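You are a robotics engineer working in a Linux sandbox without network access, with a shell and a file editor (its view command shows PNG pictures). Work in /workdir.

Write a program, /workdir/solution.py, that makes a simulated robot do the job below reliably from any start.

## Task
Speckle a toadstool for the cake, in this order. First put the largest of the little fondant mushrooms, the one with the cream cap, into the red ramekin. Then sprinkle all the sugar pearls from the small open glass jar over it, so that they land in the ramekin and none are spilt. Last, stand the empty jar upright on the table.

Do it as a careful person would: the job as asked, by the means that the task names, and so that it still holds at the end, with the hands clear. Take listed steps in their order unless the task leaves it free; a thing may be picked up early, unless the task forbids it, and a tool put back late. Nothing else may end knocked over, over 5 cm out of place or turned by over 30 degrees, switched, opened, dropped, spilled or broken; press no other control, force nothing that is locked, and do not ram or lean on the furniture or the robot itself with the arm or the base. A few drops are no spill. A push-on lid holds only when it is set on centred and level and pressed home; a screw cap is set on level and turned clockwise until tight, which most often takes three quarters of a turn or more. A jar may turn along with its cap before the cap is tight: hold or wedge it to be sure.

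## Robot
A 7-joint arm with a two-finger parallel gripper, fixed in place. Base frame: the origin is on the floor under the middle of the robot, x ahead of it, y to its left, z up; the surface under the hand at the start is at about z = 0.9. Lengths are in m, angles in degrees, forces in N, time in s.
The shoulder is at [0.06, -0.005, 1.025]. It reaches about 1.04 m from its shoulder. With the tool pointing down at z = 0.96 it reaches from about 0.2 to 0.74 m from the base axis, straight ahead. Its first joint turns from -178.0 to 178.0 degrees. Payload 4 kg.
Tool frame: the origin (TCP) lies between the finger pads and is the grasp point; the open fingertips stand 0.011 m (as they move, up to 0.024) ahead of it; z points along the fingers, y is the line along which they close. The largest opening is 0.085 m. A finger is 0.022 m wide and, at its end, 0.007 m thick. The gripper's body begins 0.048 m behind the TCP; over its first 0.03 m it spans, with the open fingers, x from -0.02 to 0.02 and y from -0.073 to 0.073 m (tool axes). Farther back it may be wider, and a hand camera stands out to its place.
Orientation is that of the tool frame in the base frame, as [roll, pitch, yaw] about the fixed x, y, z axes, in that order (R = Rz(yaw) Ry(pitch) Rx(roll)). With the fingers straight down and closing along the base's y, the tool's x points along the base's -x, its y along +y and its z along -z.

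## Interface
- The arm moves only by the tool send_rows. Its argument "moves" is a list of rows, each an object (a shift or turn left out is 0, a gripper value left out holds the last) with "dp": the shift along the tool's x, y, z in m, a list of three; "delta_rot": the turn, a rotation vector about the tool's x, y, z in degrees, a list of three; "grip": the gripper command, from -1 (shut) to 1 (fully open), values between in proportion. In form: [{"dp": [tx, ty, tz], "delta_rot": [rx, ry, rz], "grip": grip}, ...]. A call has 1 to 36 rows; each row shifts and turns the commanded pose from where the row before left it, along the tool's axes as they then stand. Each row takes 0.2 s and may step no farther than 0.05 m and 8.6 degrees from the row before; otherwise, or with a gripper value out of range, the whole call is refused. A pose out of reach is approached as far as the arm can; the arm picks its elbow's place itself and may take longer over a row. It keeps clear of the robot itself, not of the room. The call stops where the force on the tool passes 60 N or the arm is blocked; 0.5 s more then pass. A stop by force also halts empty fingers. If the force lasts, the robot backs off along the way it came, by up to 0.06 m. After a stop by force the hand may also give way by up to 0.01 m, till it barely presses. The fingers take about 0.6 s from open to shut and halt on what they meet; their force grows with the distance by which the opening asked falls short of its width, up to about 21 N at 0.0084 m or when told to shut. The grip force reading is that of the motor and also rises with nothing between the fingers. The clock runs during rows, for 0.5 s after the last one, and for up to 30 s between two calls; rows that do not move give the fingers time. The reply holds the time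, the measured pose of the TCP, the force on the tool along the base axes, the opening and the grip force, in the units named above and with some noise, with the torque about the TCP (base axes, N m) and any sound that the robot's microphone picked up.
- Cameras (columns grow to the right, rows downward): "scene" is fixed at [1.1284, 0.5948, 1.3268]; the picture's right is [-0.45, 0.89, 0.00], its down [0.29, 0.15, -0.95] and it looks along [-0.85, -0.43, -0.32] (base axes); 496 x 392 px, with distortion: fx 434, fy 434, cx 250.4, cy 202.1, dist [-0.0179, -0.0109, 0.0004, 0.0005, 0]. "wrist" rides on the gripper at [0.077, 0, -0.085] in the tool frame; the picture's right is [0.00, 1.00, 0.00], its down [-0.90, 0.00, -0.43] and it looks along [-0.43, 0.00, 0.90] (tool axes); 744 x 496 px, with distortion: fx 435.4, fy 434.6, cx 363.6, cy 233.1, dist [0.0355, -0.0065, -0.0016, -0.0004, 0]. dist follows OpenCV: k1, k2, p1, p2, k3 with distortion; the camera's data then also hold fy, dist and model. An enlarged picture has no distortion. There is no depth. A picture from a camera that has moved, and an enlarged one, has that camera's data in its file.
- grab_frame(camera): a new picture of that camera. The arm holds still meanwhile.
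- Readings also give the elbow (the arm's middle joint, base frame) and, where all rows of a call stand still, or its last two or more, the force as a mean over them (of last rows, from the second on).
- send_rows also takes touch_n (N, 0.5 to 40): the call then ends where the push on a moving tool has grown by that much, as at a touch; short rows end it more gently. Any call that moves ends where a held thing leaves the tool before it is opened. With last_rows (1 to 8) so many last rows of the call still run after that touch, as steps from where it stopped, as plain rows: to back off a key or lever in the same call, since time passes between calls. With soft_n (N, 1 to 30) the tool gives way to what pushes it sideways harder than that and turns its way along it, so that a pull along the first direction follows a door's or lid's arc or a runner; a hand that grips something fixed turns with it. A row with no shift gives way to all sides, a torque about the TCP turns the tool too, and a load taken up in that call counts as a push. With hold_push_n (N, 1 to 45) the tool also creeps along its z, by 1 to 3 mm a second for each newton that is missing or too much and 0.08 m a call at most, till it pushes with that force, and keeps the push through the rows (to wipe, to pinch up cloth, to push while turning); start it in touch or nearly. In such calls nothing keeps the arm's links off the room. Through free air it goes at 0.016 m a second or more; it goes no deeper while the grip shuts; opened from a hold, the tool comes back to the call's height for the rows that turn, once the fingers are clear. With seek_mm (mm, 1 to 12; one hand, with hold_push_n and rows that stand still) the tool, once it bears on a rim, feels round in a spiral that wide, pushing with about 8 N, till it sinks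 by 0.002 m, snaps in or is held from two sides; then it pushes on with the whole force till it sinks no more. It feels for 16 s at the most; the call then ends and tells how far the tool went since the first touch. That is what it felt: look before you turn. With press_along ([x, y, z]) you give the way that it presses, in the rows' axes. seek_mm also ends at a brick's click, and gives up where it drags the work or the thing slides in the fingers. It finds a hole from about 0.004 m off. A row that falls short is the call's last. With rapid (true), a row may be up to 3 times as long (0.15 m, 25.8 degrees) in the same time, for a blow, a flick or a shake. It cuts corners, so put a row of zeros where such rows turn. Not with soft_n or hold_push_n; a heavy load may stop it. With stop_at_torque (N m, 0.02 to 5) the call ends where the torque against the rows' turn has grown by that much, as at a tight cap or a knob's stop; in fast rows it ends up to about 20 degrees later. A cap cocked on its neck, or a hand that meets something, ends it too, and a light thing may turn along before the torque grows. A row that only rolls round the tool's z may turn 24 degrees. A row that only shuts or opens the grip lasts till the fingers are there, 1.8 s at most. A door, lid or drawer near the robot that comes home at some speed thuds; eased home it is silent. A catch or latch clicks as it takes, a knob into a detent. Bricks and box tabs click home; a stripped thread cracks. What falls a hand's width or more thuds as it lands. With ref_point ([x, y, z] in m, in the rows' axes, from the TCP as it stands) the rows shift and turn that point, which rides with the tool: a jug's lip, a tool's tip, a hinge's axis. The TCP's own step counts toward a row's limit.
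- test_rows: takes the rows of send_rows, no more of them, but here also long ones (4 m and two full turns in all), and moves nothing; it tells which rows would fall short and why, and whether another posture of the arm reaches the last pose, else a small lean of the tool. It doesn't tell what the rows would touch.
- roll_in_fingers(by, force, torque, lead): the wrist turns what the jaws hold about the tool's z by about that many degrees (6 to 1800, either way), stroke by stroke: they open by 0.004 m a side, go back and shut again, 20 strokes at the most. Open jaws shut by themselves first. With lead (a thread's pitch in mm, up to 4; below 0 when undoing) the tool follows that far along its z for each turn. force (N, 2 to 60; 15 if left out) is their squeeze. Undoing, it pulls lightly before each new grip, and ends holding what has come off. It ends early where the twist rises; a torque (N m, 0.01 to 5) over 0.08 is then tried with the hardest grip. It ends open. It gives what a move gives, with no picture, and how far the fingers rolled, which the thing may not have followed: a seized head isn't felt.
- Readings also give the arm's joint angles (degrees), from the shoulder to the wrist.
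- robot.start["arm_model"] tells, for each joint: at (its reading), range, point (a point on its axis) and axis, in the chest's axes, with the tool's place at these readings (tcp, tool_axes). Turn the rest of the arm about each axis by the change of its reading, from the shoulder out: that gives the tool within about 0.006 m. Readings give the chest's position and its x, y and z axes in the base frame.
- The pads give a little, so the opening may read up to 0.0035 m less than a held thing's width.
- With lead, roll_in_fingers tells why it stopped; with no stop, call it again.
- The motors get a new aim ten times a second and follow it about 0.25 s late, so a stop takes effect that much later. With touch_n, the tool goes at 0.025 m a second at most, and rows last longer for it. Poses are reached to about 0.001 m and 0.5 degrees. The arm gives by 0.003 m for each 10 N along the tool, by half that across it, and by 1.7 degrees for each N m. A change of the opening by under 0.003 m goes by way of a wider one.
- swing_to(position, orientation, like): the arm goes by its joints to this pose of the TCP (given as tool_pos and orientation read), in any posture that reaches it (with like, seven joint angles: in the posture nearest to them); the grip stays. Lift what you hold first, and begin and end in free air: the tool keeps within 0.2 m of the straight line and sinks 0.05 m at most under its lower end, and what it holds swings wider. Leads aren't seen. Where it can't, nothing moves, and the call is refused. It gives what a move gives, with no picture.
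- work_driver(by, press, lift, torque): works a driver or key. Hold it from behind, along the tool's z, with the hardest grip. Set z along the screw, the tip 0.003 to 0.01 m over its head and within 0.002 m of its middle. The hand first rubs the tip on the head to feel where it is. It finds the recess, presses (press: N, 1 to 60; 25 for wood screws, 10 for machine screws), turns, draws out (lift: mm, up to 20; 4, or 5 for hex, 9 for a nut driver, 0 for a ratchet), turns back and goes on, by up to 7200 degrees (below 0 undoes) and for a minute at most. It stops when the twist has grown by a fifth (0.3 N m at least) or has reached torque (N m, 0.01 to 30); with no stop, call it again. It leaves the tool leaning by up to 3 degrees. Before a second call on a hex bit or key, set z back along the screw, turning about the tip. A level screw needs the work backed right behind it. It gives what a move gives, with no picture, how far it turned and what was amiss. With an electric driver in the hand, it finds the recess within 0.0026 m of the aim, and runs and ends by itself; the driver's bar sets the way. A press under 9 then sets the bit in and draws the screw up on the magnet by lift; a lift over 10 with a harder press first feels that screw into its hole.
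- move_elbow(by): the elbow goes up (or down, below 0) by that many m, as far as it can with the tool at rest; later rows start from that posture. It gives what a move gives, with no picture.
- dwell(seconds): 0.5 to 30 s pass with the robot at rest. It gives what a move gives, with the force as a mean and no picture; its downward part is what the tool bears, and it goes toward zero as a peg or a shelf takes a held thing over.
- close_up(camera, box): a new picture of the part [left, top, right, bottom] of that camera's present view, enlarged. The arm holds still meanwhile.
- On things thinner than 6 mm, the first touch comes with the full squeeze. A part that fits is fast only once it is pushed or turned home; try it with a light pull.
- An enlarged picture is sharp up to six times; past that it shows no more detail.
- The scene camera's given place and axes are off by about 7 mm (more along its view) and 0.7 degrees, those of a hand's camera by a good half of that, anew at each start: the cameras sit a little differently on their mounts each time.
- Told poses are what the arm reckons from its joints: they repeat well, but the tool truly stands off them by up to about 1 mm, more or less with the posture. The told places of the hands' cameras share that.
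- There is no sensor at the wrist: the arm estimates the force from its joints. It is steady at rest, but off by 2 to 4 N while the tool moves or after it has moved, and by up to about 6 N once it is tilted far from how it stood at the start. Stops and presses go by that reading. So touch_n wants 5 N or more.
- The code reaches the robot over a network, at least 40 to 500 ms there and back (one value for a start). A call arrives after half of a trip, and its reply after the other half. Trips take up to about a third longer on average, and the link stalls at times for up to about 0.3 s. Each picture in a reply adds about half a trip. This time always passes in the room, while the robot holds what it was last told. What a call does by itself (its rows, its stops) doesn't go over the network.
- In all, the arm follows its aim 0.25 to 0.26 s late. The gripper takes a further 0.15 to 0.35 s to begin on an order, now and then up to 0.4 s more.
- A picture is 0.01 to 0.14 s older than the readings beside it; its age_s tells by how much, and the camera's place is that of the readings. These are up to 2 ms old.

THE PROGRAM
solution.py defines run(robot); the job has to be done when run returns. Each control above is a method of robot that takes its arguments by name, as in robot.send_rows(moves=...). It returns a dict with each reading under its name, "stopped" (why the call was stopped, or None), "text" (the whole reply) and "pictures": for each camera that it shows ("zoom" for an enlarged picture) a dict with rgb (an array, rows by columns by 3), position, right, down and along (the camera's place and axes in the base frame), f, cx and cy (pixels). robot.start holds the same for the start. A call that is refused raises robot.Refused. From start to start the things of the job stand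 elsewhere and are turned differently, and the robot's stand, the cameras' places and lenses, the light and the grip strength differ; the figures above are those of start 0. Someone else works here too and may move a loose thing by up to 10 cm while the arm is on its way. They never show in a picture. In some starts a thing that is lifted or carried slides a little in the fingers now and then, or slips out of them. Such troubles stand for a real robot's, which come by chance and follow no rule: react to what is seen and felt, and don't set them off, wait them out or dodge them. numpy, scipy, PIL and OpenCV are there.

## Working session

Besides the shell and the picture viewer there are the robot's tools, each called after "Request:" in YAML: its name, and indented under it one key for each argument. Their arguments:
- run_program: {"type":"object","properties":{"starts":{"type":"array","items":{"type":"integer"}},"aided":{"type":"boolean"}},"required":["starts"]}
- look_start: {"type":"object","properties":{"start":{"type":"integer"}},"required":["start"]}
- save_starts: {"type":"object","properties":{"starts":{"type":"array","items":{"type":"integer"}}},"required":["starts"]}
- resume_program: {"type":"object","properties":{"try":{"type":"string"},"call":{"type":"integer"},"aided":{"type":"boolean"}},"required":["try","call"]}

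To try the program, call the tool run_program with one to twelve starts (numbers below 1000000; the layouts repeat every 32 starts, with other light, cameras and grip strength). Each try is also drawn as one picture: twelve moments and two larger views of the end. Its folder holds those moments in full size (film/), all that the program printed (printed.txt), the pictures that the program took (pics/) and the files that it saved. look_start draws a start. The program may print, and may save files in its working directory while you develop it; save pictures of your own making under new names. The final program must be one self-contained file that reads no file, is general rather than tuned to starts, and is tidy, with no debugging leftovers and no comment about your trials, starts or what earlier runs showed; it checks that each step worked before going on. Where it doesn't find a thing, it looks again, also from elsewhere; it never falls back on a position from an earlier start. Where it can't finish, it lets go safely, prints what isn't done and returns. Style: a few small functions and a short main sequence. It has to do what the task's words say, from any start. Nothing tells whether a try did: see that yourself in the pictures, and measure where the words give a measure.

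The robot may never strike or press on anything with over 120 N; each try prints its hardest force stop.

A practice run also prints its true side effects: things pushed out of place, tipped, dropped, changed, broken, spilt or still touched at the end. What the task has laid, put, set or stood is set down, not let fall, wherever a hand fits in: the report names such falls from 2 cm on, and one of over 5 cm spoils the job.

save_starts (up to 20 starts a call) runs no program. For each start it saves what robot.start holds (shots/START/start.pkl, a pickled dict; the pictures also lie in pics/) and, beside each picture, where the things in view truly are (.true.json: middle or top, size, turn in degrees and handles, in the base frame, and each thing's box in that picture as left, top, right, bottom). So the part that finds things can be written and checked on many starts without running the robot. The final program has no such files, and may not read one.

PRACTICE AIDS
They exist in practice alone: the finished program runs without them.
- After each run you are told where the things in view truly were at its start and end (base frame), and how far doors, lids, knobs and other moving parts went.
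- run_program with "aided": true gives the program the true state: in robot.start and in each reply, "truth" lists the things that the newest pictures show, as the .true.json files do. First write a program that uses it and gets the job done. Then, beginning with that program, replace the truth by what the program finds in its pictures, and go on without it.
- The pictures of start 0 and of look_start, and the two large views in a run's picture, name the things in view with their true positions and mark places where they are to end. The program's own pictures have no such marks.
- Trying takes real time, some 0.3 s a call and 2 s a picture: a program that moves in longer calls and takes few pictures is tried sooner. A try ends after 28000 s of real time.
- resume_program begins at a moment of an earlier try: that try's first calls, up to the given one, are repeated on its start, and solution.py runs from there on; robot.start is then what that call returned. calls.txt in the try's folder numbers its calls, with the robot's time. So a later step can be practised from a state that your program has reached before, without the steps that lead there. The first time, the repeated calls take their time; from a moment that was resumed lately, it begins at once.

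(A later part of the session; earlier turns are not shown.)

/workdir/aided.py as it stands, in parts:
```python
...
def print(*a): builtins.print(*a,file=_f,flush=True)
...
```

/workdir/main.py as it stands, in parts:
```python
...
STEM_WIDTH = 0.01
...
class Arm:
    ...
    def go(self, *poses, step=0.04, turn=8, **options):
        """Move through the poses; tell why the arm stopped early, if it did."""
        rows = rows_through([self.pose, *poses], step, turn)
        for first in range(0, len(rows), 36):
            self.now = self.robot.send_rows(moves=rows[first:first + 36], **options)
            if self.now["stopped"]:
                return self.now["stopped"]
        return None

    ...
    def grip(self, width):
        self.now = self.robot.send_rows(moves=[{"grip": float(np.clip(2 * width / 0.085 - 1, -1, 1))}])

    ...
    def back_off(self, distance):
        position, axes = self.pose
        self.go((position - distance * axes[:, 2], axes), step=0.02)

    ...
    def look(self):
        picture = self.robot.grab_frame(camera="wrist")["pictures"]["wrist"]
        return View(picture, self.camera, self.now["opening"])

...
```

Request:
run_program:
  starts: [1027,1032,1034,1037,1038,1039,1040,1042,1043,1047,1050,1052]

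```text
start 1027: the program ran to its end; ended at 266 s after 189 calls; force stops 0; side effects: none; picture: runs/048_start1027/film.png
truly, at the start (base frame, m): fondant mushroom middle [0.506, 0.027, 0.913], turned -150.0 degrees; ramekin middle [0.697, 0.389, 0.923], turned -40.0 degrees; open jar of sugar pearls middle [0.269, 0.033, 0.942], turned -151.0 degrees; work table top [0.509, 0.396, 0.9], turned 135.0 degrees; wide paintbrush middle [0.214, 0.283, 0.909], turned 63.0 degrees; unpainted meringue drop middle [0.241, 0.305, 0.909], turned 146.0 degrees; unpainted meringue drop middle [0.224, 0.263, 0.91], turned 131.0 degrees; unpainted meringue drop middle [0.19, 0.304, 0.912], turned 143.0 degrees; unpainted meringue drop middle [0.222, 0.348, 0.909], turned 147.0 degrees; meringue stem middle [0.206, 0.356, 0.906], turned 139.0 degrees; pink painted meringue drop middle [0.146, 0.304, 0.912], turned 131.0 degrees; unpainted meringue drop middle [0.153, 0.333, 0.91], turned 137.0 degrees; unpainted meringue mushroom cap middle [0.297, 0.37, 0.91], turned 137.0 degrees; meringue stem middle [0.138, 0.276, 0.909], turned 141.0 degrees; unpainted meringue drop middle [0.243, 0.394, 0.908], turned 129.0 degrees; unpainted meringue drop middle [0.209, 0.404, 0.912], turned 123.0 degrees
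truly, at the end (base frame, m): fondant mushroom middle [0.701, 0.383, 0.921], turned -142.0 degrees; ramekin middle [0.697, 0.387, 0.923], turned -38.0 degrees; open jar of sugar pearls middle [0.649, 0.275, 0.942], turned -174.0 degrees; work table top [0.509, 0.396, 0.9], turned 135.0 degrees; cling film scrap middle [0.638, 0.132, 0.903], its own corners [[0.68, 0.147, 0.906], [0.603, 0.161, 0.901], [0.598, 0.114, 0.907], [0.671, 0.101, 0.907]], 92% lying open; white chocolate button middle [0.581, 0.096, 0.904], turned 135.0 degrees; unpainted meringue mushroom cap middle [0.38, 0.473, 0.91], turned 133.0 degrees; white chocolate button middle [0.556, 0.071, 0.904], turned 135.0 degrees; white chocolate button middle [0.571, 0.068, 0.904], turned 135.0 degrees; white chocolate button middle [0.588, 0.066, 0.904], turned 135.0 degrees; white chocolate button middle [0.602, 0.055, 0.904], turned 135.0 degrees; fondant mushroom middle [0.56, 0.047, 0.908], turned -39.0 degrees; chocolatey teaspoon middle [0.395, 0.115, 0.924], turned 119.0 degrees; unpainted meringue mushroom cap middle [0.338, 0.449, 0.911], turned 139.0 degrees; paint plate middle [0.341, 0.194, 0.91], turned 135.0 degrees; white chocolate button middle [0.599, 0.034, 0.904], turned 135.0 degrees
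truly, parts that move: phone side button slides from 0 (shut) to 1 (open) mm: -0 at the start, -0 to -0 on the way, -0 at the end; blue plunger slides from 0 (shut) to 5 (open) mm: -0 at the start, -0 to -0 on the way, -0 at the end

start 1032: the program ran to its end; ended at 299 s after 200 calls; force stops 0; side effects: none; picture: runs/048_start1032/film.png
truly, at the start (base frame, m): fondant mushroom middle [0.577, 0.027, 0.913], turned -150.0 degrees; ramekin middle [0.672, 0.252, 0.923], turned 147.0 degrees; open jar of sugar pearls middle [0.421, -0.078, 0.942], turned -48.0 degrees; work table top [0.58, 0.396, 0.9], turned 135.0 degrees; ganache lump middle [0.418, 0.125, 0.921], turned -173.0 degrees; chocolatey teaspoon middle [0.466, 0.115, 0.924], turned 119.0 degrees; white chocolate chunk middle [0.252, 0.109, 0.906], turned 147.0 degrees; paint plate middle [0.412, 0.194, 0.91], turned 135.0 degrees; fine paintbrush middle [0.561, -0.022, 0.904], turned -170.0 degrees; phone side button middle [0.537, -0.138, 0.905], slid to -0.0 (shut 0.0, open 0.001); fondant mushroom middle [0.615, 0.014, 0.907], turned 155.0 degrees; fondant mushroom middle [0.631, 0.047, 0.908], turned -39.0 degrees; unpainted meringue drop middle [0.295, 0.263, 0.91], turned 131.0 degrees; white chocolate button middle [0.627, 0.071, 0.904], turned 135.0 degrees; phone middle [0.581, -0.154, 0.905], turned 128.0 degrees; white chocolate button middle [0.642, 0.068, 0.904], turned 135.0 degrees
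truly, at the end (base frame, m): fondant mushroom middle [0.675, 0.246, 0.921], turned -153.0 degrees; ramekin middle [0.672, 0.252, 0.923], turned 147.0 degrees; open jar of sugar pearls middle [0.601, 0.148, 0.942], turned -40.0 degrees; work table top [0.58, 0.396, 0.9], turned 135.0 degrees; chocolatey teaspoon middle [0.466, 0.115, 0.924], turned 119.0 degrees; white chocolate button middle [0.652, 0.096, 0.904], turned 135.0 degrees; white chocolate button middle [0.627, 0.071, 0.904], turned 135.0 degrees; paint plate middle [0.412, 0.194, 0.91], turned 135.0 degrees; cling film scrap middle [0.709, 0.132, 0.903], its own corners [[0.751, 0.147, 0.906], [0.674, 0.161, 0.901], [0.669, 0.114, 0.907], [0.742, 0.101, 0.907]], 92% lying open; ganache lump middle [0.418, 0.125, 0.921], turned -173.0 degrees; white chocolate button middle [0.642, 0.068, 0.904], turned 135.0 degrees; fondant mushroom middle [0.631, 0.047, 0.908], turned -39.0 degrees; white chocolate button middle [0.659, 0.066, 0.904], turned 135.0 degrees; white chocolate button middle [0.673, 0.055, 0.904], turned 135.0 degrees; fondant mushroom middle [0.615, 0.014, 0.907], turned 155.0 degrees; white chocolate button middle [0.67, 0.034, 0.904], turned 135.0 degrees
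truly, parts that move: phone side button slides from 0 (shut) to 1 (open) mm: -0 at the start, -0 to -0 on the way, -0 at the end; blue plunger slides from 0 (shut) to 5 (open) mm: -0 at the start, -0 to -0 on the way, -0 at the end

start 1034: the program ran to its end; ended at 216 s after 138 calls; force stops 0; side effects: none; picture: runs/048_start1034/film.png
truly, at the start (base frame, m): fondant mushroom middle [0.506, -0.044, 0.913], turned -150.0 degrees; ramekin middle [0.521, 0.337, 0.923], turned -161.0 degrees; open jar of sugar pearls middle [0.514, 0.091, 0.942], turned 134.0 degrees; work table top [0.509, 0.325, 0.9], turned 135.0 degrees; ganache lump middle [0.347, 0.054, 0.921], turned -173.0 degrees; paint plate middle [0.341, 0.124, 0.91], turned 135.0 degrees; chocolatey teaspoon middle [0.395, 0.044, 0.924], turned 119.0 degrees; unpainted meringue drop middle [0.241, 0.234, 0.909], turned 146.0 degrees; wide paintbrush middle [0.214, 0.212, 0.909], turned 63.0 degrees; unpainted meringue mushroom cap middle [0.297, 0.299, 0.91], turned 137.0 degrees; unpainted meringue drop middle [0.19, 0.233, 0.912], turned 143.0 degrees; unpainted meringue drop middle [0.344, 0.328, 0.909], turned 144.0 degrees; white chocolate chunk middle [0.181, 0.038, 0.906], turned 147.0 degrees; meringue stem middle [0.312, 0.346, 0.908], turned 137.0 degrees; unpainted meringue drop middle [0.243, 0.323, 0.908], turned 129.0 degrees; meringue stem middle [0.138, 0.205, 0.909], turned 141.0 degrees
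truly, at the end (base frame, m): fondant mushroom middle [0.522, 0.333, 0.921], turned -140.0 degrees; ramekin middle [0.521, 0.337, 0.923], turned -161.0 degrees; open jar of sugar pearls middle [0.626, 0.27, 0.942], turned 136.0 degrees; work table top [0.509, 0.325, 0.9], turned 135.0 degrees; unpainted meringue drop middle [0.383, 0.362, 0.909], turned 144.0 degrees; unpainted meringue drop middle [0.344, 0.328, 0.909], turned 144.0 degrees; unpainted meringue mushroom cap middle [0.297, 0.299, 0.91], turned 137.0 degrees; unpainted meringue mushroom cap middle [0.38, 0.403, 0.91], turned 133.0 degrees; unpainted meringue mushroom cap middle [0.338, 0.379, 0.911], turned 139.0 degrees; paint plate middle [0.341, 0.124, 0.91], turned 135.0 degrees; unpainted meringue drop middle [0.331, 0.423, 0.91], turned 145.0 degrees; unpainted meringue mushroom cap middle [0.273, 0.372, 0.91], turned 125.0 degrees; unpainted meringue drop middle [0.308, 0.417, 0.91], turned 143.0 degrees; unpainted meringue drop middle [0.241, 0.234, 0.909], turned 146.0 degrees; chocolatey teaspoon middle [0.395, 0.044, 0.924], turned 119.0 degrees; wide paintbrush middle [0.214, 0.212, 0.909], turned 63.0 degrees
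truly, parts that move: blue plunger slides from 0 (shut) to 5 (open) mm: -0 at the start, -0 to -0 on the way, -0 at the end; phone side button slides from 0 (shut) to 1 (open) mm: -0 at the start, -0 to -0 on the way, -0 at the end

start 1037: the program ran to its end; ended at 221 s after 154 calls; force stops 0; side effects: none; picture: runs/048_start1037/film.png
truly, at the start (base frame, m): fondant mushroom middle [0.542, 0.062, 0.913], turned -150.0 degrees; ramekin middle [0.496, 0.331, 0.923], turned 126.0 degrees; open jar of sugar pearls middle [0.317, 0.06, 0.942], turned 132.0 degrees; work table top [0.544, 0.431, 0.9], turned 135.0 degrees; ganache lump middle [0.382, 0.16, 0.921], turned -173.0 degrees; fine paintbrush middle [0.526, 0.014, 0.904], turned -170.0 degrees; chocolatey teaspoon middle [0.431, 0.15, 0.924], turned 119.0 degrees; phone side button middle [0.502, -0.103, 0.905], slid to -0.0 (shut 0.0, open 0.001); phone middle [0.546, -0.118, 0.905], turned 128.0 degrees; fondant mushroom middle [0.58, 0.049, 0.907], turned 155.0 degrees; white chocolate chunk middle [0.216, 0.144, 0.906], turned 147.0 degrees; fondant mushroom middle [0.595, 0.083, 0.908], turned -39.0 degrees; paint plate middle [0.376, 0.23, 0.91], turned 135.0 degrees; fondant mushroom middle [0.628, -0.01, 0.91], turned -21.0 degrees; blue plunger middle [0.642, 0.042, 0.931], slid to -0.0 (shut 0.0, open 0.005); white chocolate button middle [0.591, 0.106, 0.904], turned 135.0 degrees
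truly, at the end (base frame, m): fondant mushroom middle [0.498, 0.329, 0.921], turned -139.0 degrees; ramekin middle [0.496, 0.331, 0.923], turned 126.0 degrees; open jar of sugar pearls middle [0.594, 0.272, 0.942], turned 121.0 degrees; work table top [0.544, 0.431, 0.9], turned 135.0 degrees; paint plate middle [0.376, 0.23, 0.91], turned 135.0 degrees; chocolatey teaspoon middle [0.431, 0.15, 0.924], turned 119.0 degrees; ganache lump middle [0.382, 0.16, 0.921], turned -173.0 degrees; unpainted meringue drop middle [0.26, 0.298, 0.91], turned 131.0 degrees; unpainted meringue drop middle [0.276, 0.34, 0.909], turned 146.0 degrees; unpainted meringue mushroom cap middle [0.333, 0.405, 0.91], turned 137.0 degrees; wide paintbrush middle [0.249, 0.318, 0.909], turned 63.0 degrees; unpainted meringue drop middle [0.38, 0.434, 0.909], turned 144.0 degrees; unpainted meringue drop middle [0.257, 0.384, 0.909], turned 147.0 degrees; unpainted meringue drop middle [0.225, 0.339, 0.912], turned 143.0 degrees; meringue stem middle [0.347, 0.452, 0.908], turned 137.0 degrees; unpainted meringue drop middle [0.418, 0.468, 0.909], turned 144.0 degrees
truly, parts that move: phone side button slides from 0 (shut) to 1 (open) mm: -0 at the start, -0 to -0 on the way, -0 at the end; blue plunger slides from 0 (shut) to 5 (open) mm: -0 at the start, -0 to -0 on the way, -0 at the end

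start 1038: the program ran to its end; ended at 262 s after 164 calls; force stops 0; side effects: none; picture: runs/048_start1038/film.png
truly, at the start (base frame, m): fondant mushroom middle [0.506, -0.044, 0.913], turned -150.0 degrees; ramekin middle [0.614, 0.201, 0.923], turned -39.0 degrees; open jar of sugar pearls middle [0.403, -0.197, 0.942], turned 36.0 degrees; work table top [0.509, 0.325, 0.9], turned 135.0 degrees; paint plate middle [0.341, 0.124, 0.91], turned 135.0 degrees; unpainted meringue drop middle [0.344, 0.328, 0.909], turned 144.0 degrees; unpainted meringue mushroom cap middle [0.297, 0.299, 0.91], turned 137.0 degrees; unpainted meringue drop middle [0.383, 0.362, 0.909], turned 144.0 degrees; chocolatey teaspoon middle [0.395, 0.044, 0.924], turned 119.0 degrees; meringue stem middle [0.312, 0.346, 0.908], turned 137.0 degrees; ganache lump middle [0.347, 0.054, 0.921], turned -173.0 degrees; unpainted meringue drop middle [0.241, 0.234, 0.909], turned 146.0 degrees; unpainted meringue mushroom cap middle [0.338, 0.379, 0.911], turned 139.0 degrees; unpainted meringue mushroom cap middle [0.38, 0.403, 0.91], turned 133.0 degrees; wide paintbrush middle [0.214, 0.212, 0.909], turned 63.0 degrees; unpainted meringue mushroom cap middle [0.273, 0.372, 0.91], turned 125.0 degrees
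truly, at the end (base frame, m): fondant mushroom middle [0.617, 0.195, 0.921], turned -155.0 degrees; ramekin middle [0.614, 0.201, 0.923], turned -39.0 degrees; open jar of sugar pearls middle [0.546, 0.099, 0.942], turned 66.0 degrees; work table top [0.509, 0.325, 0.9], turned 135.0 degrees; chocolatey teaspoon middle [0.395, 0.044, 0.924], turned 119.0 degrees; white chocolate button middle [0.581, 0.026, 0.904], turned 135.0 degrees; cling film scrap middle [0.638, 0.061, 0.903], its own corners [[0.681, 0.077, 0.905], [0.603, 0.09, 0.901], [0.598, 0.043, 0.907], [0.671, 0.03, 0.907]], 92% lying open; white chocolate button middle [0.556, 0.0, 0.904], turned 135.0 degrees; paint plate middle [0.341, 0.124, 0.91], turned 135.0 degrees; white chocolate button middle [0.571, -0.003, 0.904], turned 135.0 degrees; ganache lump middle [0.347, 0.054, 0.921], turned -173.0 degrees; fondant mushroom middle [0.56, -0.024, 0.908], turned -39.0 degrees; white chocolate button middle [0.588, -0.005, 0.904], turned 135.0 degrees; white chocolate button middle [0.602, -0.015, 0.904], turned 135.0 degrees; white chocolate button middle [0.599, -0.036, 0.904], turned 135.0 degrees; fondant mushroom middle [0.545, -0.057, 0.907], turned 155.0 degrees
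truly, parts that move: phone side button slides from 0 (shut) to 1 (open) mm: -0 at the start, -0 to -0 on the way, -0 at the end; blue plunger slides from 0 (shut) to 5 (open) mm: -0 at the start, -0 to -0 on the way, -0 at the end

start 1039: the program ran to its end; ended at 295 s after 182 calls; force stops 0; side effects: none; picture: runs/048_start1039/film.png
truly, at the start (base frame, m): fondant mushroom middle [0.577, 0.027, 0.913], turned -150.0 degrees; ramekin middle [0.653, 0.372, 0.923], turned 56.0 degrees; open jar of sugar pearls middle [0.329, 0.023, 0.942], turned 138.0 degrees; work table top [0.58, 0.396, 0.9], turned 135.0 degrees; ganache lump middle [0.418, 0.125, 0.921], turned -173.0 degrees; chocolatey teaspoon middle [0.466, 0.115, 0.924], turned 119.0 degrees; phone side button middle [0.537, -0.138, 0.905], slid to -0.0 (shut 0.0, open 0.001); fine paintbrush middle [0.561, -0.022, 0.904], turned -170.0 degrees; white chocolate chunk middle [0.252, 0.109, 0.906], turned 147.0 degrees; phone middle [0.581, -0.154, 0.905], turned 128.0 degrees; paint plate middle [0.412, 0.194, 0.91], turned 135.0 degrees; fondant mushroom middle [0.615, 0.014, 0.907], turned 155.0 degrees; fondant mushroom middle [0.631, 0.047, 0.908], turned -39.0 degrees; fondant mushroom middle [0.663, -0.045, 0.91], turned -21.0 degrees; white chocolate button middle [0.627, 0.071, 0.904], turned 135.0 degrees; blue plunger middle [0.677, 0.007, 0.931], slid to -0.0 (shut 0.0, open 0.005)
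truly, at the end (base frame, m): fondant mushroom middle [0.656, 0.367, 0.921], turned -143.0 degrees; ramekin middle [0.653, 0.372, 0.923], turned 56.0 degrees; open jar of sugar pearls middle [0.712, 0.265, 0.942], turned 111.0 degrees; work table top [0.58, 0.396, 0.9], turned 135.0 degrees; unpainted meringue drop middle [0.415, 0.399, 0.909], turned 144.0 degrees; paint plate middle [0.412, 0.194, 0.91], turned 135.0 degrees; unpainted meringue mushroom cap middle [0.45, 0.473, 0.91], turned 133.0 degrees; chocolatey teaspoon middle [0.466, 0.115, 0.924], turned 119.0 degrees; unpainted meringue mushroom cap middle [0.368, 0.37, 0.91], turned 137.0 degrees; unpainted meringue mushroom cap middle [0.409, 0.449, 0.911], turned 139.0 degrees; ganache lump middle [0.418, 0.125, 0.921], turned -173.0 degrees; cling film scrap middle [0.709, 0.132, 0.903], its own corners [[0.751, 0.147, 0.906], [0.674, 0.161, 0.901], [0.669, 0.114, 0.907], [0.742, 0.101, 0.907]], 92% lying open; white chocolate button middle [0.652, 0.096, 0.904], turned 135.0 degrees; unpainted meringue drop middle [0.401, 0.493, 0.91], turned 145.0 degrees; unpainted meringue drop middle [0.311, 0.305, 0.909], turned 146.0 degrees; unpainted meringue drop middle [0.378, 0.488, 0.91], turned 143.0 degrees
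truly, parts that move: phone side button slides from 0 (shut) to 1 (open) mm: -0 at the start, -0 to -0 on the way, -0 at the end; blue plunger slides from 0 (shut) to 5 (open) mm: -0 at the start, -0 to -0 on the way, -0 at the end

start 1040: the program ran to its end; ended at 305 s after 186 calls; force stops 0; side effects: none; picture: runs/048_start1040/film.png
truly, at the start (base frame, m): fondant mushroom middle [0.577, 0.027, 0.913], turned -150.0 degrees; ramekin middle [0.6, 0.344, 0.923], turned 62.0 degrees; open jar of sugar pearls middle [0.383, 0.003, 0.942], turned -113.0 degrees; work table top [0.58, 0.396, 0.9], turned 135.0 degrees; paint plate middle [0.412, 0.194, 0.91], turned 135.0 degrees; unpainted meringue drop middle [0.295, 0.263, 0.91], turned 131.0 degrees; unpainted meringue drop middle [0.311, 0.305, 0.909], turned 146.0 degrees; ganache lump middle [0.418, 0.125, 0.921], turned -173.0 degrees; wide paintbrush middle [0.284, 0.283, 0.909], turned 63.0 degrees; chocolatey teaspoon middle [0.466, 0.115, 0.924], turned 119.0 degrees; unpainted meringue drop middle [0.261, 0.304, 0.912], turned 143.0 degrees; unpainted meringue mushroom cap middle [0.368, 0.37, 0.91], turned 137.0 degrees; unpainted meringue drop middle [0.293, 0.348, 0.909], turned 147.0 degrees; meringue stem middle [0.277, 0.356, 0.906], turned 139.0 degrees; meringue stem middle [0.209, 0.276, 0.909], turned 141.0 degrees; pink painted meringue drop middle [0.217, 0.304, 0.912], turned 131.0 degrees
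truly, at the end (base frame, m): fondant mushroom middle [0.601, 0.34, 0.921], turned -144.0 degrees; ramekin middle [0.6, 0.344, 0.923], turned 62.0 degrees; open jar of sugar pearls middle [0.696, 0.272, 0.942], turned -125.0 degrees; work table top [0.58, 0.396, 0.9], turned 135.0 degrees; paint plate middle [0.412, 0.194, 0.91], turned 135.0 degrees; unpainted meringue drop middle [0.415, 0.399, 0.909], turned 144.0 degrees; chocolatey teaspoon middle [0.466, 0.115, 0.924], turned 119.0 degrees; unpainted meringue drop middle [0.453, 0.433, 0.909], turned 144.0 degrees; unpainted meringue mushroom cap middle [0.368, 0.37, 0.91], turned 137.0 degrees; ganache lump middle [0.418, 0.125, 0.921], turned -173.0 degrees; unpainted meringue mushroom cap middle [0.409, 0.449, 0.911], turned 139.0 degrees; unpainted meringue mushroom cap middle [0.45, 0.473, 0.91], turned 133.0 degrees; unpainted meringue drop middle [0.311, 0.305, 0.909], turned 146.0 degrees; wide paintbrush middle [0.284, 0.283, 0.909], turned 63.0 degrees; unpainted meringue mushroom cap middle [0.343, 0.442, 0.91], turned 125.0 degrees; unpainted meringue drop middle [0.401, 0.493, 0.91], turned 145.0 degrees
truly, parts that move: phone side button slides from 0 (shut) to 1 (open) mm: -0 at the start, -0 to -0 on the way, -0 at the end; blue plunger slides from 0 (shut) to 5 (open) mm: -0 at the start, -0 to -0 on the way, -0 at the end

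start 1042: the program ran to its end; ended at 263 s after 180 calls; force stops 0; side effects: none; picture: runs/048_start1042/film.png
truly, at the start (base frame, m): fondant mushroom middle [0.542, 0.062, 0.913], turned -150.0 degrees; ramekin middle [0.698, 0.358, 0.923], turned -173.0 degrees; open jar of sugar pearls middle [0.332, 0.03, 0.942], turned -162.0 degrees; work table top [0.544, 0.431, 0.9], turned 135.0 degrees; phone side button middle [0.502, -0.103, 0.905], slid to -0.0 (shut 0.0, open 0.001); fine paintbrush middle [0.526, 0.014, 0.904], turned -170.0 degrees; phone middle [0.546, -0.118, 0.905], turned 128.0 degrees; ganache lump middle [0.382, 0.16, 0.921], turned -173.0 degrees; chocolatey teaspoon middle [0.431, 0.15, 0.924], turned 119.0 degrees; fondant mushroom middle [0.58, 0.049, 0.907], turned 155.0 degrees; fondant mushroom middle [0.628, -0.01, 0.91], turned -21.0 degrees; icing lump middle [0.624, -0.135, 0.906], turned 74.0 degrees; white chocolate chunk middle [0.216, 0.144, 0.906], turned 147.0 degrees; blue plunger middle [0.642, 0.042, 0.931], slid to -0.0 (shut 0.0, open 0.005); fondant mushroom middle [0.595, 0.083, 0.908], turned -39.0 degrees; white chocolate button middle [0.591, 0.106, 0.904], turned 135.0 degrees
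truly, at the end (base frame, m): fondant mushroom middle [0.703, 0.351, 0.921], turned -145.0 degrees; ramekin middle [0.698, 0.357, 0.923], turned -172.0 degrees; open jar of sugar pearls middle [0.63, 0.256, 0.942], turned -177.0 degrees; work table top [0.544, 0.431, 0.9], turned 135.0 degrees; cling film scrap middle [0.673, 0.167, 0.903], its own corners [[0.716, 0.183, 0.906], [0.639, 0.197, 0.901], [0.634, 0.149, 0.907], [0.707, 0.136, 0.907]], 92% lying open; white chocolate button middle [0.617, 0.132, 0.904], turned 135.0 degrees; white chocolate button middle [0.606, 0.103, 0.904], turned 135.0 degrees; white chocolate button middle [0.623, 0.101, 0.904], turned 135.0 degrees; chocolatey teaspoon middle [0.431, 0.15, 0.924], turned 119.0 degrees; fondant mushroom middle [0.595, 0.083, 0.908], turned -39.0 degrees; white chocolate button middle [0.638, 0.091, 0.904], turned 135.0 degrees; paint plate middle [0.376, 0.23, 0.91], turned 135.0 degrees; blue plunger middle [0.642, 0.042, 0.931], slid to -0.0 (shut 0.0, open 0.005); unpainted meringue drop middle [0.418, 0.468, 0.909], turned 144.0 degrees; ganache lump middle [0.382, 0.16, 0.921], turned -173.0 degrees; fondant mushroom middle [0.58, 0.049, 0.907], turned 155.0 degrees
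truly, parts that move: phone side button slides from 0 (shut) to 1 (open) mm: -0 at the start, -0 to -0 on the way, -0 at the end; blue plunger slides from 0 (shut) to 5 (open) mm: -0 at the start, -0 to -0 on the way, -0 at the end

start 1043: the program ran to its end; ended at 276 s after 193 calls; force stops 0; side effects: none; picture: runs/048_start1043/film.png
truly, at the start (base frame, m): fondant mushroom middle [0.542, 0.062, 0.913], turned -150.0 degrees; ramekin middle [0.576, 0.342, 0.923], turned 78.0 degrees; open jar of sugar pearls middle [0.346, 0.016, 0.942], turned -21.0 degrees; work table top [0.544, 0.431, 0.9], turned 135.0 degrees; ganache lump middle [0.382, 0.16, 0.921], turned -173.0 degrees; chocolatey teaspoon middle [0.431, 0.15, 0.924], turned 119.0 degrees; paint plate middle [0.376, 0.23, 0.91], turned 135.0 degrees; white chocolate chunk middle [0.216, 0.144, 0.906], turned 147.0 degrees; fine paintbrush middle [0.526, 0.014, 0.904], turned -170.0 degrees; unpainted meringue drop middle [0.26, 0.298, 0.91], turned 131.0 degrees; fondant mushroom middle [0.595, 0.083, 0.908], turned -39.0 degrees; fondant mushroom middle [0.58, 0.049, 0.907], turned 155.0 degrees; white chocolate button middle [0.591, 0.106, 0.904], turned 135.0 degrees; wide paintbrush middle [0.249, 0.318, 0.909], turned 63.0 degrees; unpainted meringue drop middle [0.276, 0.34, 0.909], turned 146.0 degrees; white chocolate button middle [0.606, 0.103, 0.904], turned 135.0 degrees
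truly, at the end (base frame, m): fondant mushroom middle [0.557, 0.433, 0.921], turned -135.0 degrees; ramekin middle [0.557, 0.434, 0.923], turned 73.0 degrees; open jar of sugar pearls middle [0.659, 0.368, 0.942], turned -33.0 degrees; work table top [0.544, 0.431, 0.9], turned 135.0 degrees; unpainted meringue drop middle [0.38, 0.434, 0.909], turned 144.0 degrees; unpainted meringue drop middle [0.418, 0.468, 0.909], turned 144.0 degrees; unpainted meringue mushroom cap middle [0.333, 0.405, 0.91], turned 137.0 degrees; unpainted meringue mushroom cap middle [0.374, 0.485, 0.911], turned 139.0 degrees; unpainted meringue mushroom cap middle [0.415, 0.509, 0.91], turned 133.0 degrees; paint plate middle [0.376, 0.23, 0.91], turned 135.0 degrees; chocolatey teaspoon middle [0.431, 0.15, 0.924], turned 119.0 degrees; unpainted meringue drop middle [0.366, 0.529, 0.91], turned 145.0 degrees; unpainted meringue drop middle [0.276, 0.34, 0.909], turned 146.0 degrees; unpainted meringue mushroom cap middle [0.308, 0.478, 0.91], turned 125.0 degrees; unpainted meringue drop middle [0.343, 0.523, 0.91], turned 143.0 degrees; ganache lump middle [0.382, 0.16, 0.921], turned -173.0 degrees
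truly, parts that move: phone side button slides from 0 (shut) to 1 (open) mm: -0 at the start, -0 to -0 on the way, -0 at the end; blue plunger slides from 0 (shut) to 5 (open) mm: -0 at the start, -0 to -0 on the way, -0 at the end

start 1047: the program ran to its end; ended at 261 s after 186 calls; force stops 0; side effects: none; picture: runs/048_start1047/film.png
truly, at the start (base frame, m): fondant mushroom middle [0.506, 0.027, 0.913], turned -150.0 degrees; ramekin middle [0.643, 0.437, 0.923], turned 170.0 degrees; open jar of sugar pearls middle [0.296, 0.027, 0.942], turned -119.0 degrees; work table top [0.509, 0.396, 0.9], turned 135.0 degrees; phone side button middle [0.466, -0.138, 0.905], slid to -0.0 (shut 0.0, open 0.001); fine paintbrush middle [0.49, -0.022, 0.904], turned -170.0 degrees; phone middle [0.511, -0.154, 0.905], turned 128.0 degrees; ganache lump middle [0.347, 0.125, 0.921], turned -173.0 degrees; chocolatey teaspoon middle [0.395, 0.115, 0.924], turned 119.0 degrees; fondant mushroom middle [0.545, 0.014, 0.907], turned 155.0 degrees; fondant mushroom middle [0.592, -0.045, 0.91], turned -21.0 degrees; blue plunger middle [0.607, 0.007, 0.931], slid to -0.0 (shut 0.0, open 0.005); fondant mushroom middle [0.56, 0.047, 0.908], turned -39.0 degrees; icing lump middle [0.589, -0.17, 0.906], turned 74.0 degrees; white chocolate button middle [0.556, 0.071, 0.904], turned 135.0 degrees; flower plunger mould middle [0.607, 0.007, 0.913], turned 135.0 degrees
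truly, at the end (base frame, m): fondant mushroom middle [0.646, 0.432, 0.921], turned -139.0 degrees; ramekin middle [0.643, 0.436, 0.923], turned 170.0 degrees; open jar of sugar pearls middle [0.741, 0.367, 0.942], turned -155.0 degrees; work table top [0.509, 0.396, 0.9], turned 135.0 degrees; unpainted meringue mushroom cap middle [0.38, 0.473, 0.91], turned 133.0 degrees; unpainted meringue mushroom cap middle [0.338, 0.449, 0.911], turned 139.0 degrees; cling film scrap middle [0.638, 0.132, 0.903], its own corners [[0.68, 0.147, 0.906], [0.603, 0.161, 0.901], [0.598, 0.114, 0.907], [0.671, 0.101, 0.907]], 92% lying open; unpainted meringue mushroom cap middle [0.297, 0.37, 0.91], turned 137.0 degrees; paint plate middle [0.341, 0.194, 0.91], turned 135.0 degrees; white chocolate button middle [0.581, 0.096, 0.904], turned 135.0 degrees; chocolatey teaspoon middle [0.395, 0.115, 0.924], turned 119.0 degrees; unpainted meringue mushroom cap middle [0.273, 0.442, 0.91], turned 125.0 degrees; white chocolate button middle [0.556, 0.071, 0.904], turned 135.0 degrees; white chocolate button middle [0.571, 0.068, 0.904], turned 135.0 degrees; white chocolate button middle [0.588, 0.066, 0.904], turned 135.0 degrees; unpainted meringue mushroom cap middle [0.296, 0.551, 0.91], turned 141.0 degrees
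truly, parts that move: phone side button slides from 0 (shut) to 1 (open) mm: -0 at the start, -0 to -0 on the way, -0 at the end; blue plunger slides from 0 (shut) to 5 (open) mm: -0 at the start, -0 to -0 on the way, -0 at the end

start 1050: the program ran to its end; ended at 193 s after 128 calls; force stops 0; side effects: none; picture: runs/048_start1050/film.png
truly, at the start (base frame, m): fondant mushroom middle [0.542, -0.009, 0.913], turned -150.0 degrees; ramekin middle [0.651, 0.279, 0.923], turned -142.0 degrees; open jar of sugar pearls middle [0.528, 0.112, 0.942], turned -53.0 degrees; work table top [0.544, 0.361, 0.9], turned 135.0 degrees; wide paintbrush middle [0.249, 0.247, 0.909], turned 63.0 degrees; unpainted meringue drop middle [0.276, 0.269, 0.909], turned 146.0 degrees; unpainted meringue drop middle [0.225, 0.268, 0.912], turned 143.0 degrees; unpainted meringue drop middle [0.26, 0.228, 0.91], turned 131.0 degrees; unpainted meringue drop middle [0.257, 0.313, 0.909], turned 147.0 degrees; meringue stem middle [0.242, 0.321, 0.906], turned 139.0 degrees; pink painted meringue drop middle [0.182, 0.269, 0.912], turned 131.0 degrees; unpainted meringue drop middle [0.189, 0.297, 0.91], turned 137.0 degrees; unpainted meringue mushroom cap middle [0.333, 0.334, 0.91], turned 137.0 degrees; meringue stem middle [0.173, 0.24, 0.909], turned 141.0 degrees; unpainted meringue drop middle [0.278, 0.358, 0.908], turned 129.0 degrees; unpainted meringue drop middle [0.244, 0.369, 0.912], turned 123.0 degrees
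truly, at the end (base frame, m): fondant mushroom middle [0.653, 0.273, 0.921], turned -148.0 degrees; ramekin middle [0.651, 0.279, 0.923], turned -142.0 degrees; open jar of sugar pearls middle [0.608, 0.165, 0.942], turned -64.0 degrees; work table top [0.544, 0.361, 0.9], turned 135.0 degrees; chocolatey teaspoon middle [0.431, 0.079, 0.924], turned 119.0 degrees; cling film scrap middle [0.673, 0.096, 0.903], its own corners [[0.716, 0.112, 0.906], [0.639, 0.126, 0.901], [0.634, 0.078, 0.907], [0.707, 0.066, 0.907]], 92% lying open; white chocolate button middle [0.617, 0.061, 0.904], turned 135.0 degrees; paint plate middle [0.376, 0.159, 0.91], turned 135.0 degrees; white chocolate button middle [0.591, 0.035, 0.904], turned 135.0 degrees; ganache lump middle [0.382, 0.089, 0.921], turned -173.0 degrees; white chocolate button middle [0.606, 0.032, 0.904], turned 135.0 degrees; unpainted meringue drop middle [0.418, 0.397, 0.909], turned 144.0 degrees; unpainted meringue drop middle [0.38, 0.363, 0.909], turned 144.0 degrees; white chocolate button middle [0.623, 0.03, 0.904], turned 135.0 degrees; fondant mushroom middle [0.595, 0.012, 0.908], turned -39.0 degrees; white chocolate button middle [0.638, 0.02, 0.904], turned 135.0 degrees
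truly, parts that move: phone side button slides from 0 (shut) to 1 (open) mm: -0 at the start, -0 to -0 on the way, -0 at the end; blue plunger slides from 0 (shut) to 5 (open) mm: -0 at the start, -0 to -0 on the way, -0 at the end

start 1052: the program ran to its end; ended at 436 s after 223 calls; force stops 0; side effects: fondant mushroom broken; picture: runs/048_start1052/film.png
truly, at the start (base frame, m): fondant mushroom middle [0.511, 0.273, 0.913], turned 75.0 degrees; ramekin middle [0.691, -0.146, 0.923], turned 152.0 degrees; open jar of sugar pearls middle [0.703, 0.438, 0.942], turned -91.0 degrees; work table top [0.77, 0.01, 0.9], turned 0.0 degrees; grey fondant lump middle [0.271, 0.034, 0.914], turned 0.0 degrees; silicone leaf mould middle [0.332, 0.115, 0.908]; baking paper sheet middle [0.382, 0.12, 0.9], its own corners [[0.219, -0.07, 0.9], [0.545, -0.07, 0.904], [0.545, 0.31, 0.9], [0.219, 0.31, 0.9]], 100% lying open; cling film scrap middle [0.492, 0.106, 0.903], its own corners [[0.473, 0.065, 0.906], [0.537, 0.109, 0.901], [0.507, 0.146, 0.907], [0.447, 0.104, 0.907]], 92% lying open; blue plunger middle [0.426, 0.216, 0.931], slid to -0.0 (shut 0.0, open 0.005); white chocolate button middle [0.463, 0.185, 0.904], turned 0.0 degrees; white chocolate button middle [0.507, 0.171, 0.904], turned 0.0 degrees; white chocolate button middle [0.481, 0.188, 0.904], turned 0.0 degrees; white chocolate button middle [0.451, 0.202, 0.904], turned 0.0 degrees; flower plunger mould middle [0.426, 0.216, 0.913], turned 0.0 degrees; white chocolate button middle [0.494, 0.198, 0.904], turned 0.0 degrees; fondant acorn middle [0.331, 0.229, 0.906], turned 0.0 degrees
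truly, at the end (base frame, m): fondant mushroom middle [0.735, -0.191, 0.921], turned -12.0 degrees; ramekin middle [0.735, -0.191, 0.923], turned 151.0 degrees; open jar of sugar pearls middle [0.806, -0.09, 0.942], turned -135.0 degrees; work table top [0.77, 0.01, 0.9], turned 0.0 degrees; cling film scrap middle [0.492, 0.106, 0.903], its own corners [[0.473, 0.065, 0.906], [0.537, 0.109, 0.901], [0.507, 0.146, 0.907], [0.447, 0.104, 0.907]], 92% lying open; unpainted meringue drop middle [0.885, 0.073, 0.909], turned 9.0 degrees; unpainted meringue mushroom cap middle [0.916, 0.047, 0.91], turned -2.0 degrees; white chocolate button middle [0.507, 0.171, 0.904], turned 0.0 degrees; baking paper sheet middle [0.382, 0.12, 0.9], its own corners [[0.219, -0.07, 0.9], [0.545, -0.07, 0.904], [0.545, 0.31, 0.9], [0.219, 0.31, 0.9]], 100% lying open; white chocolate button middle [0.481, 0.188, 0.904], turned 0.0 degrees; unpainted meringue drop middle [0.888, 0.125, 0.909], turned 9.0 degrees; white chocolate button middle [0.463, 0.185, 0.904], turned 0.0 degrees; unpainted meringue mushroom cap middle [0.928, 0.093, 0.911], turned 4.0 degrees; white chocolate button middle [0.507, 0.207, 0.904], turned 0.0 degrees; unpainted meringue drop middle [0.965, 0.067, 0.91], turned 10.0 degrees; grey fondant lump middle [0.271, 0.034, 0.914], turned 0.0 degrees
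truly, parts that move: blue plunger slides from 0 (shut) to 5 (open) mm: -0 at the start, -0 to -0 on the way, -0 at the end; phone side button slides from 0 (shut) to 1 (open) mm: -0 at the start, -0 to -0 on the way, -0 at the end
```

```bash
cd /workdir && sed -n 22,100p runs/048_start1052/calls.txt | tr '\n' ';' | sed 's/ s / /g; s/send_rows/S/g; s/grab_frame/g/g'; echo; for d in runs/048_*; do python3 - $d <<'EOF'
import sys,re
k=''.join({'send_rows':'S','grab_frame':'g','dwell':'d'}.get(l.split()[3] if len(l.split())>3 else '','o') for l in open(sys.argv[1]+'/calls.txt'))
m=re.search(r'S{4}[Sd]*dS',k); print(sys.argv[1][-4:],(m.group().count('S')-5)//2,m.group().count('d'),end=' | ')
EOF
done
```

```text
22 43.1 g;23 45.6 S;24 46.1 g;25 58.7 S;26 59.2 g;27 62.7 S;28 64.5 S;29 67.3 S;30 73.4 S;31 75.8 S;32 77.5 S;33 79.8 S;34 81.5 S;35 83.7 S;36 85.4 S;37 87.5 S;38 89.4 S;39 91.5 S;40 93.3 S;41 95.4 S;42 97.2 S;43 98.7 S;44 100.3 S;45 102.1 S;46 103.6 S;47 105.3 S;48 106.9 S;49 109.3 S;50 111.0 S;51 112.8 S;52 114.2 S;53 116.0 S;54 117.4 S;55 119.1 S;56 120.7 S;57 122.5 S;58 124.2 S;59 126.3 S;60 127.7 S;61 129.5 S;62 131.3 S;63 133.4 S;64 135.1 S;65 136.8 S;66 138.5 S;67 140.0 S;68 141.6 S;69 143.4 S;70 145.1 S;71 146.8 S;72 148.4 S;73 149.9 S;74 151.7 S;75 153.4 S;76 155.2 S;77 156.8 S;78 158.7 S;79 160.1 S;80 161.8 S;81 163.8 S;82 165.5 S;83 167.2 S;84 169.1 S;85 170.6 S;86 172.4 S;87 174.2 S;88 176.7 dwell;89 178.4 S;90 179.8 S;91 181.6 S;92 183.4 S;93 185.8 dwell;94 187.7 S;95 191.9 S;96 192.5 g;97 194.6 S;98 195.3 g;99 197.7 S;100 199.3 S;
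1027 21 2 | 1032 22 3 | 1034 2 1 | 1037 6 1 | 1038 2 1 | 1039 16 1 | 1040 20 1 | 1042 18 1 | 1043 20 2 | 1047 18 1 | 1050 0 1 | 1052 30 2 | 
```

View /workdir/runs/048_start1052/film.png

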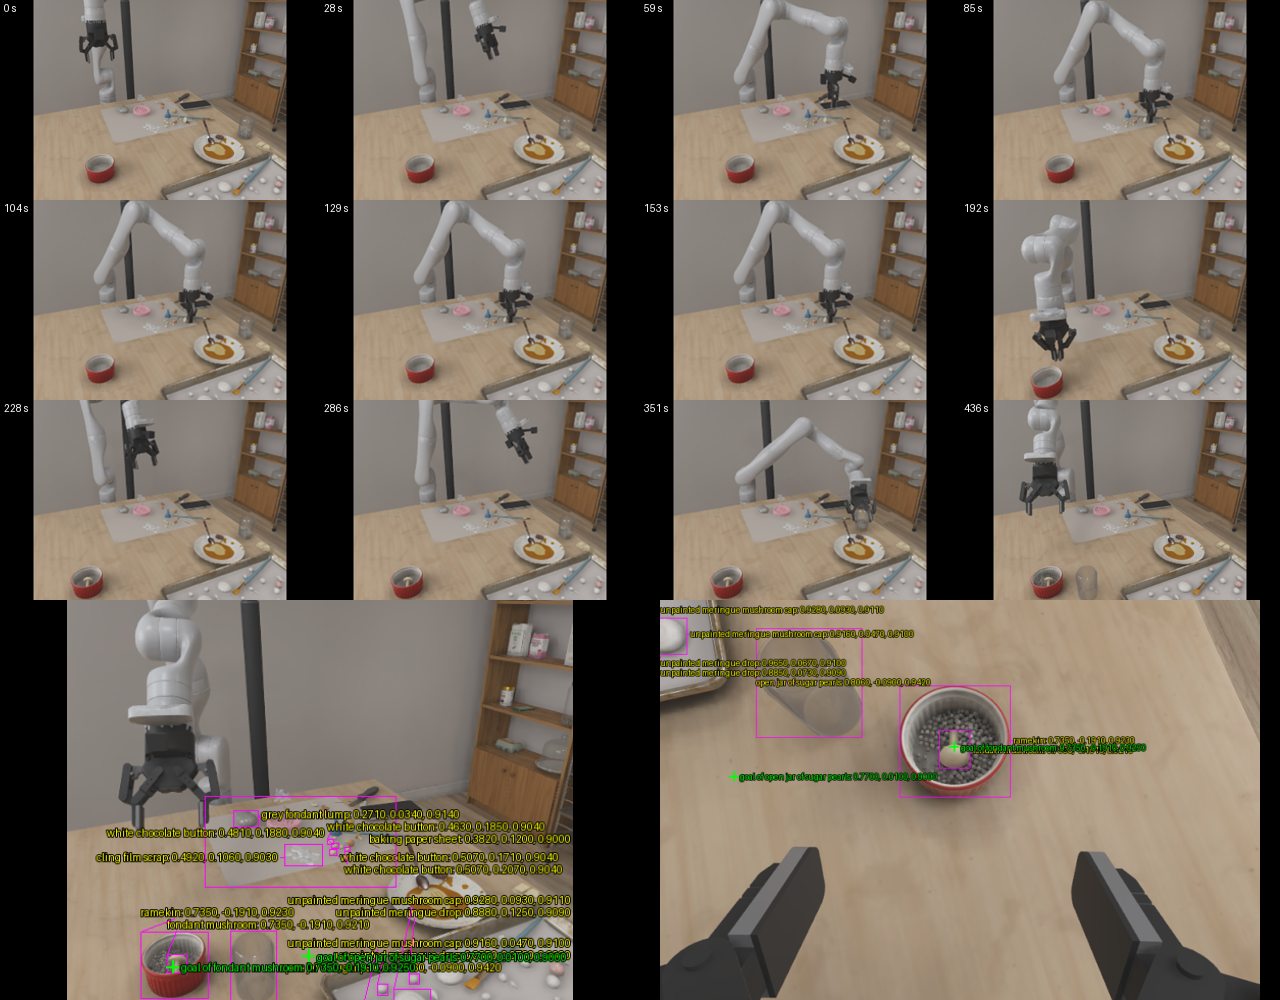

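```bash
cd /workdir && cat > pin.sh <<'EOS'
(sed '/^def run(robot)/,$d' main.py; cat <<EOF
def run(robot):
    arm=Arm(robot)
    def show(): return f"{arm.now['opening']*1e4:.0f}/{arm.now['grip_force']:.1f}"
    print(arm.now['tool_pos'],arm.now['ft_force'])
    for w in (STEM_WIDTH * (0.92 - 0.16 * np.linspace(0, 1, 32) ** 3))[:$1]:
        arm.grip(w+0.004); a=show(); arm.grip(w); print(a[:3]+'>'+show(),end=' ')
    cv2.imwrite('a.png',robot.close_up(camera='wrist',box=[300,250,420,350])['pictures']['zoom']['rgb'][...,::-1])
    arm.grip(0.02); arm.back_off(0.06); arm.grip(0); print('strength',show())
EOF
) > solution.py
EOS
sh pin.sh 20
```

```text
(no output)
```

Request:
resume_program:
  try: "048_start1052"
  call: 29

```text
start 1052: the program ran to its end; ended at 149 s after 44 calls; force stops 0; side effects: fondant mushroom broken; picture: runs/049_start1052/film.png
truly, at the start (base frame, m): fondant mushroom middle [0.511, 0.273, 0.913], turned 75.0 degrees; ramekin middle [0.691, -0.146, 0.923], turned 152.0 degrees; open jar of sugar pearls middle [0.703, 0.438, 0.942], turned -91.0 degrees; work table top [0.77, 0.01, 0.9], turned 0.0 degrees; grey fondant lump middle [0.271, 0.034, 0.914], turned 0.0 degrees; silicone leaf mould middle [0.332, 0.115, 0.908]; baking paper sheet middle [0.382, 0.12, 0.9], its own corners [[0.219, -0.07, 0.9], [0.545, -0.07, 0.904], [0.545, 0.31, 0.9], [0.219, 0.31, 0.9]], 100% lying open; cling film scrap middle [0.492, 0.106, 0.903], its own corners [[0.473, 0.065, 0.906], [0.537, 0.109, 0.901], [0.507, 0.146, 0.907], [0.447, 0.104, 0.907]], 92% lying open; blue plunger middle [0.426, 0.216, 0.931], slid to -0.0 (shut 0.0, open 0.005); white chocolate button middle [0.463, 0.185, 0.904], turned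 0.0 degrees; white chocolate button middle [0.507, 0.171, 0.904], turned 0.0 degrees; white chocolate button middle [0.481, 0.188, 0.904], turned 0.0 degrees; white chocolate button middle [0.451, 0.202, 0.904], turned 0.0 degrees; flower plunger mould middle [0.426, 0.216, 0.913], turned 0.0 degrees; white chocolate button middle [0.494, 0.198, 0.904], turned 0.0 degrees; fondant acorn middle [0.331, 0.229, 0.906], turned 0.0 degrees
truly, at the end (base frame, m): fondant mushroom middle [0.51, 0.273, 0.913], turned 75.0 degrees; ramekin middle [0.691, -0.146, 0.923], turned 152.0 degrees; open jar of sugar pearls middle [0.703, 0.438, 0.942], turned -91.0 degrees; work table top [0.77, 0.01, 0.9], turned 0.0 degrees; fine paintbrush middle [0.488, 0.319, 0.904], turned 55.0 degrees; fondant mushroom middle [0.475, 0.255, 0.907], turned 20.0 degrees; fondant mushroom middle [0.487, 0.221, 0.908], turned -173.0 degrees; white chocolate button middle [0.507, 0.207, 0.904], turned 0.0 degrees; white chocolate button middle [0.481, 0.188, 0.904], turned 0.0 degrees; fondant mushroom middle [0.399, 0.263, 0.91], turned -156.0 degrees; flower plunger mould middle [0.426, 0.216, 0.913], turned 0.0 degrees; white chocolate button middle [0.463, 0.185, 0.904], turned 0.0 degrees; white chocolate button middle [0.507, 0.171, 0.904], turned 0.0 degrees; chocolatey teaspoon middle [0.652, 0.289, 0.924], turned -16.0 degrees; phone side button middle [0.423, 0.418, 0.905], slid to -0.0 (shut 0.0, open 0.001); phone middle [0.38, 0.398, 0.905], turned -7.0 degrees
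truly, parts that move: blue plunger slides from 0 (shut) to 5 (open) mm: -0 at the start, -0 to -0 on the way, -0 at the end; phone side button slides from 0 (shut) to 1 (open) mm: -0 at the start, -0 to -0 on the way, -0 at the end
[0.5143, 0.2863, 0.9257] [0.1, -2.4, 2.2]
132>95/0.1 137>95/0.1 137>92/0.0 132>92/0.1 132>92/0.0 132>92/0.0 132>87/0.1 129>87/0.1 129>87/0.1 129>87/0.0 129>87/0.0 129>87/0.1 129>101/0.1 129>87/0.1 129>87/0.1 129>101/0.1 129>87/0.2 129>87/0.0 129>84/0.9 123>84/0.2 strength 0/19.2
```

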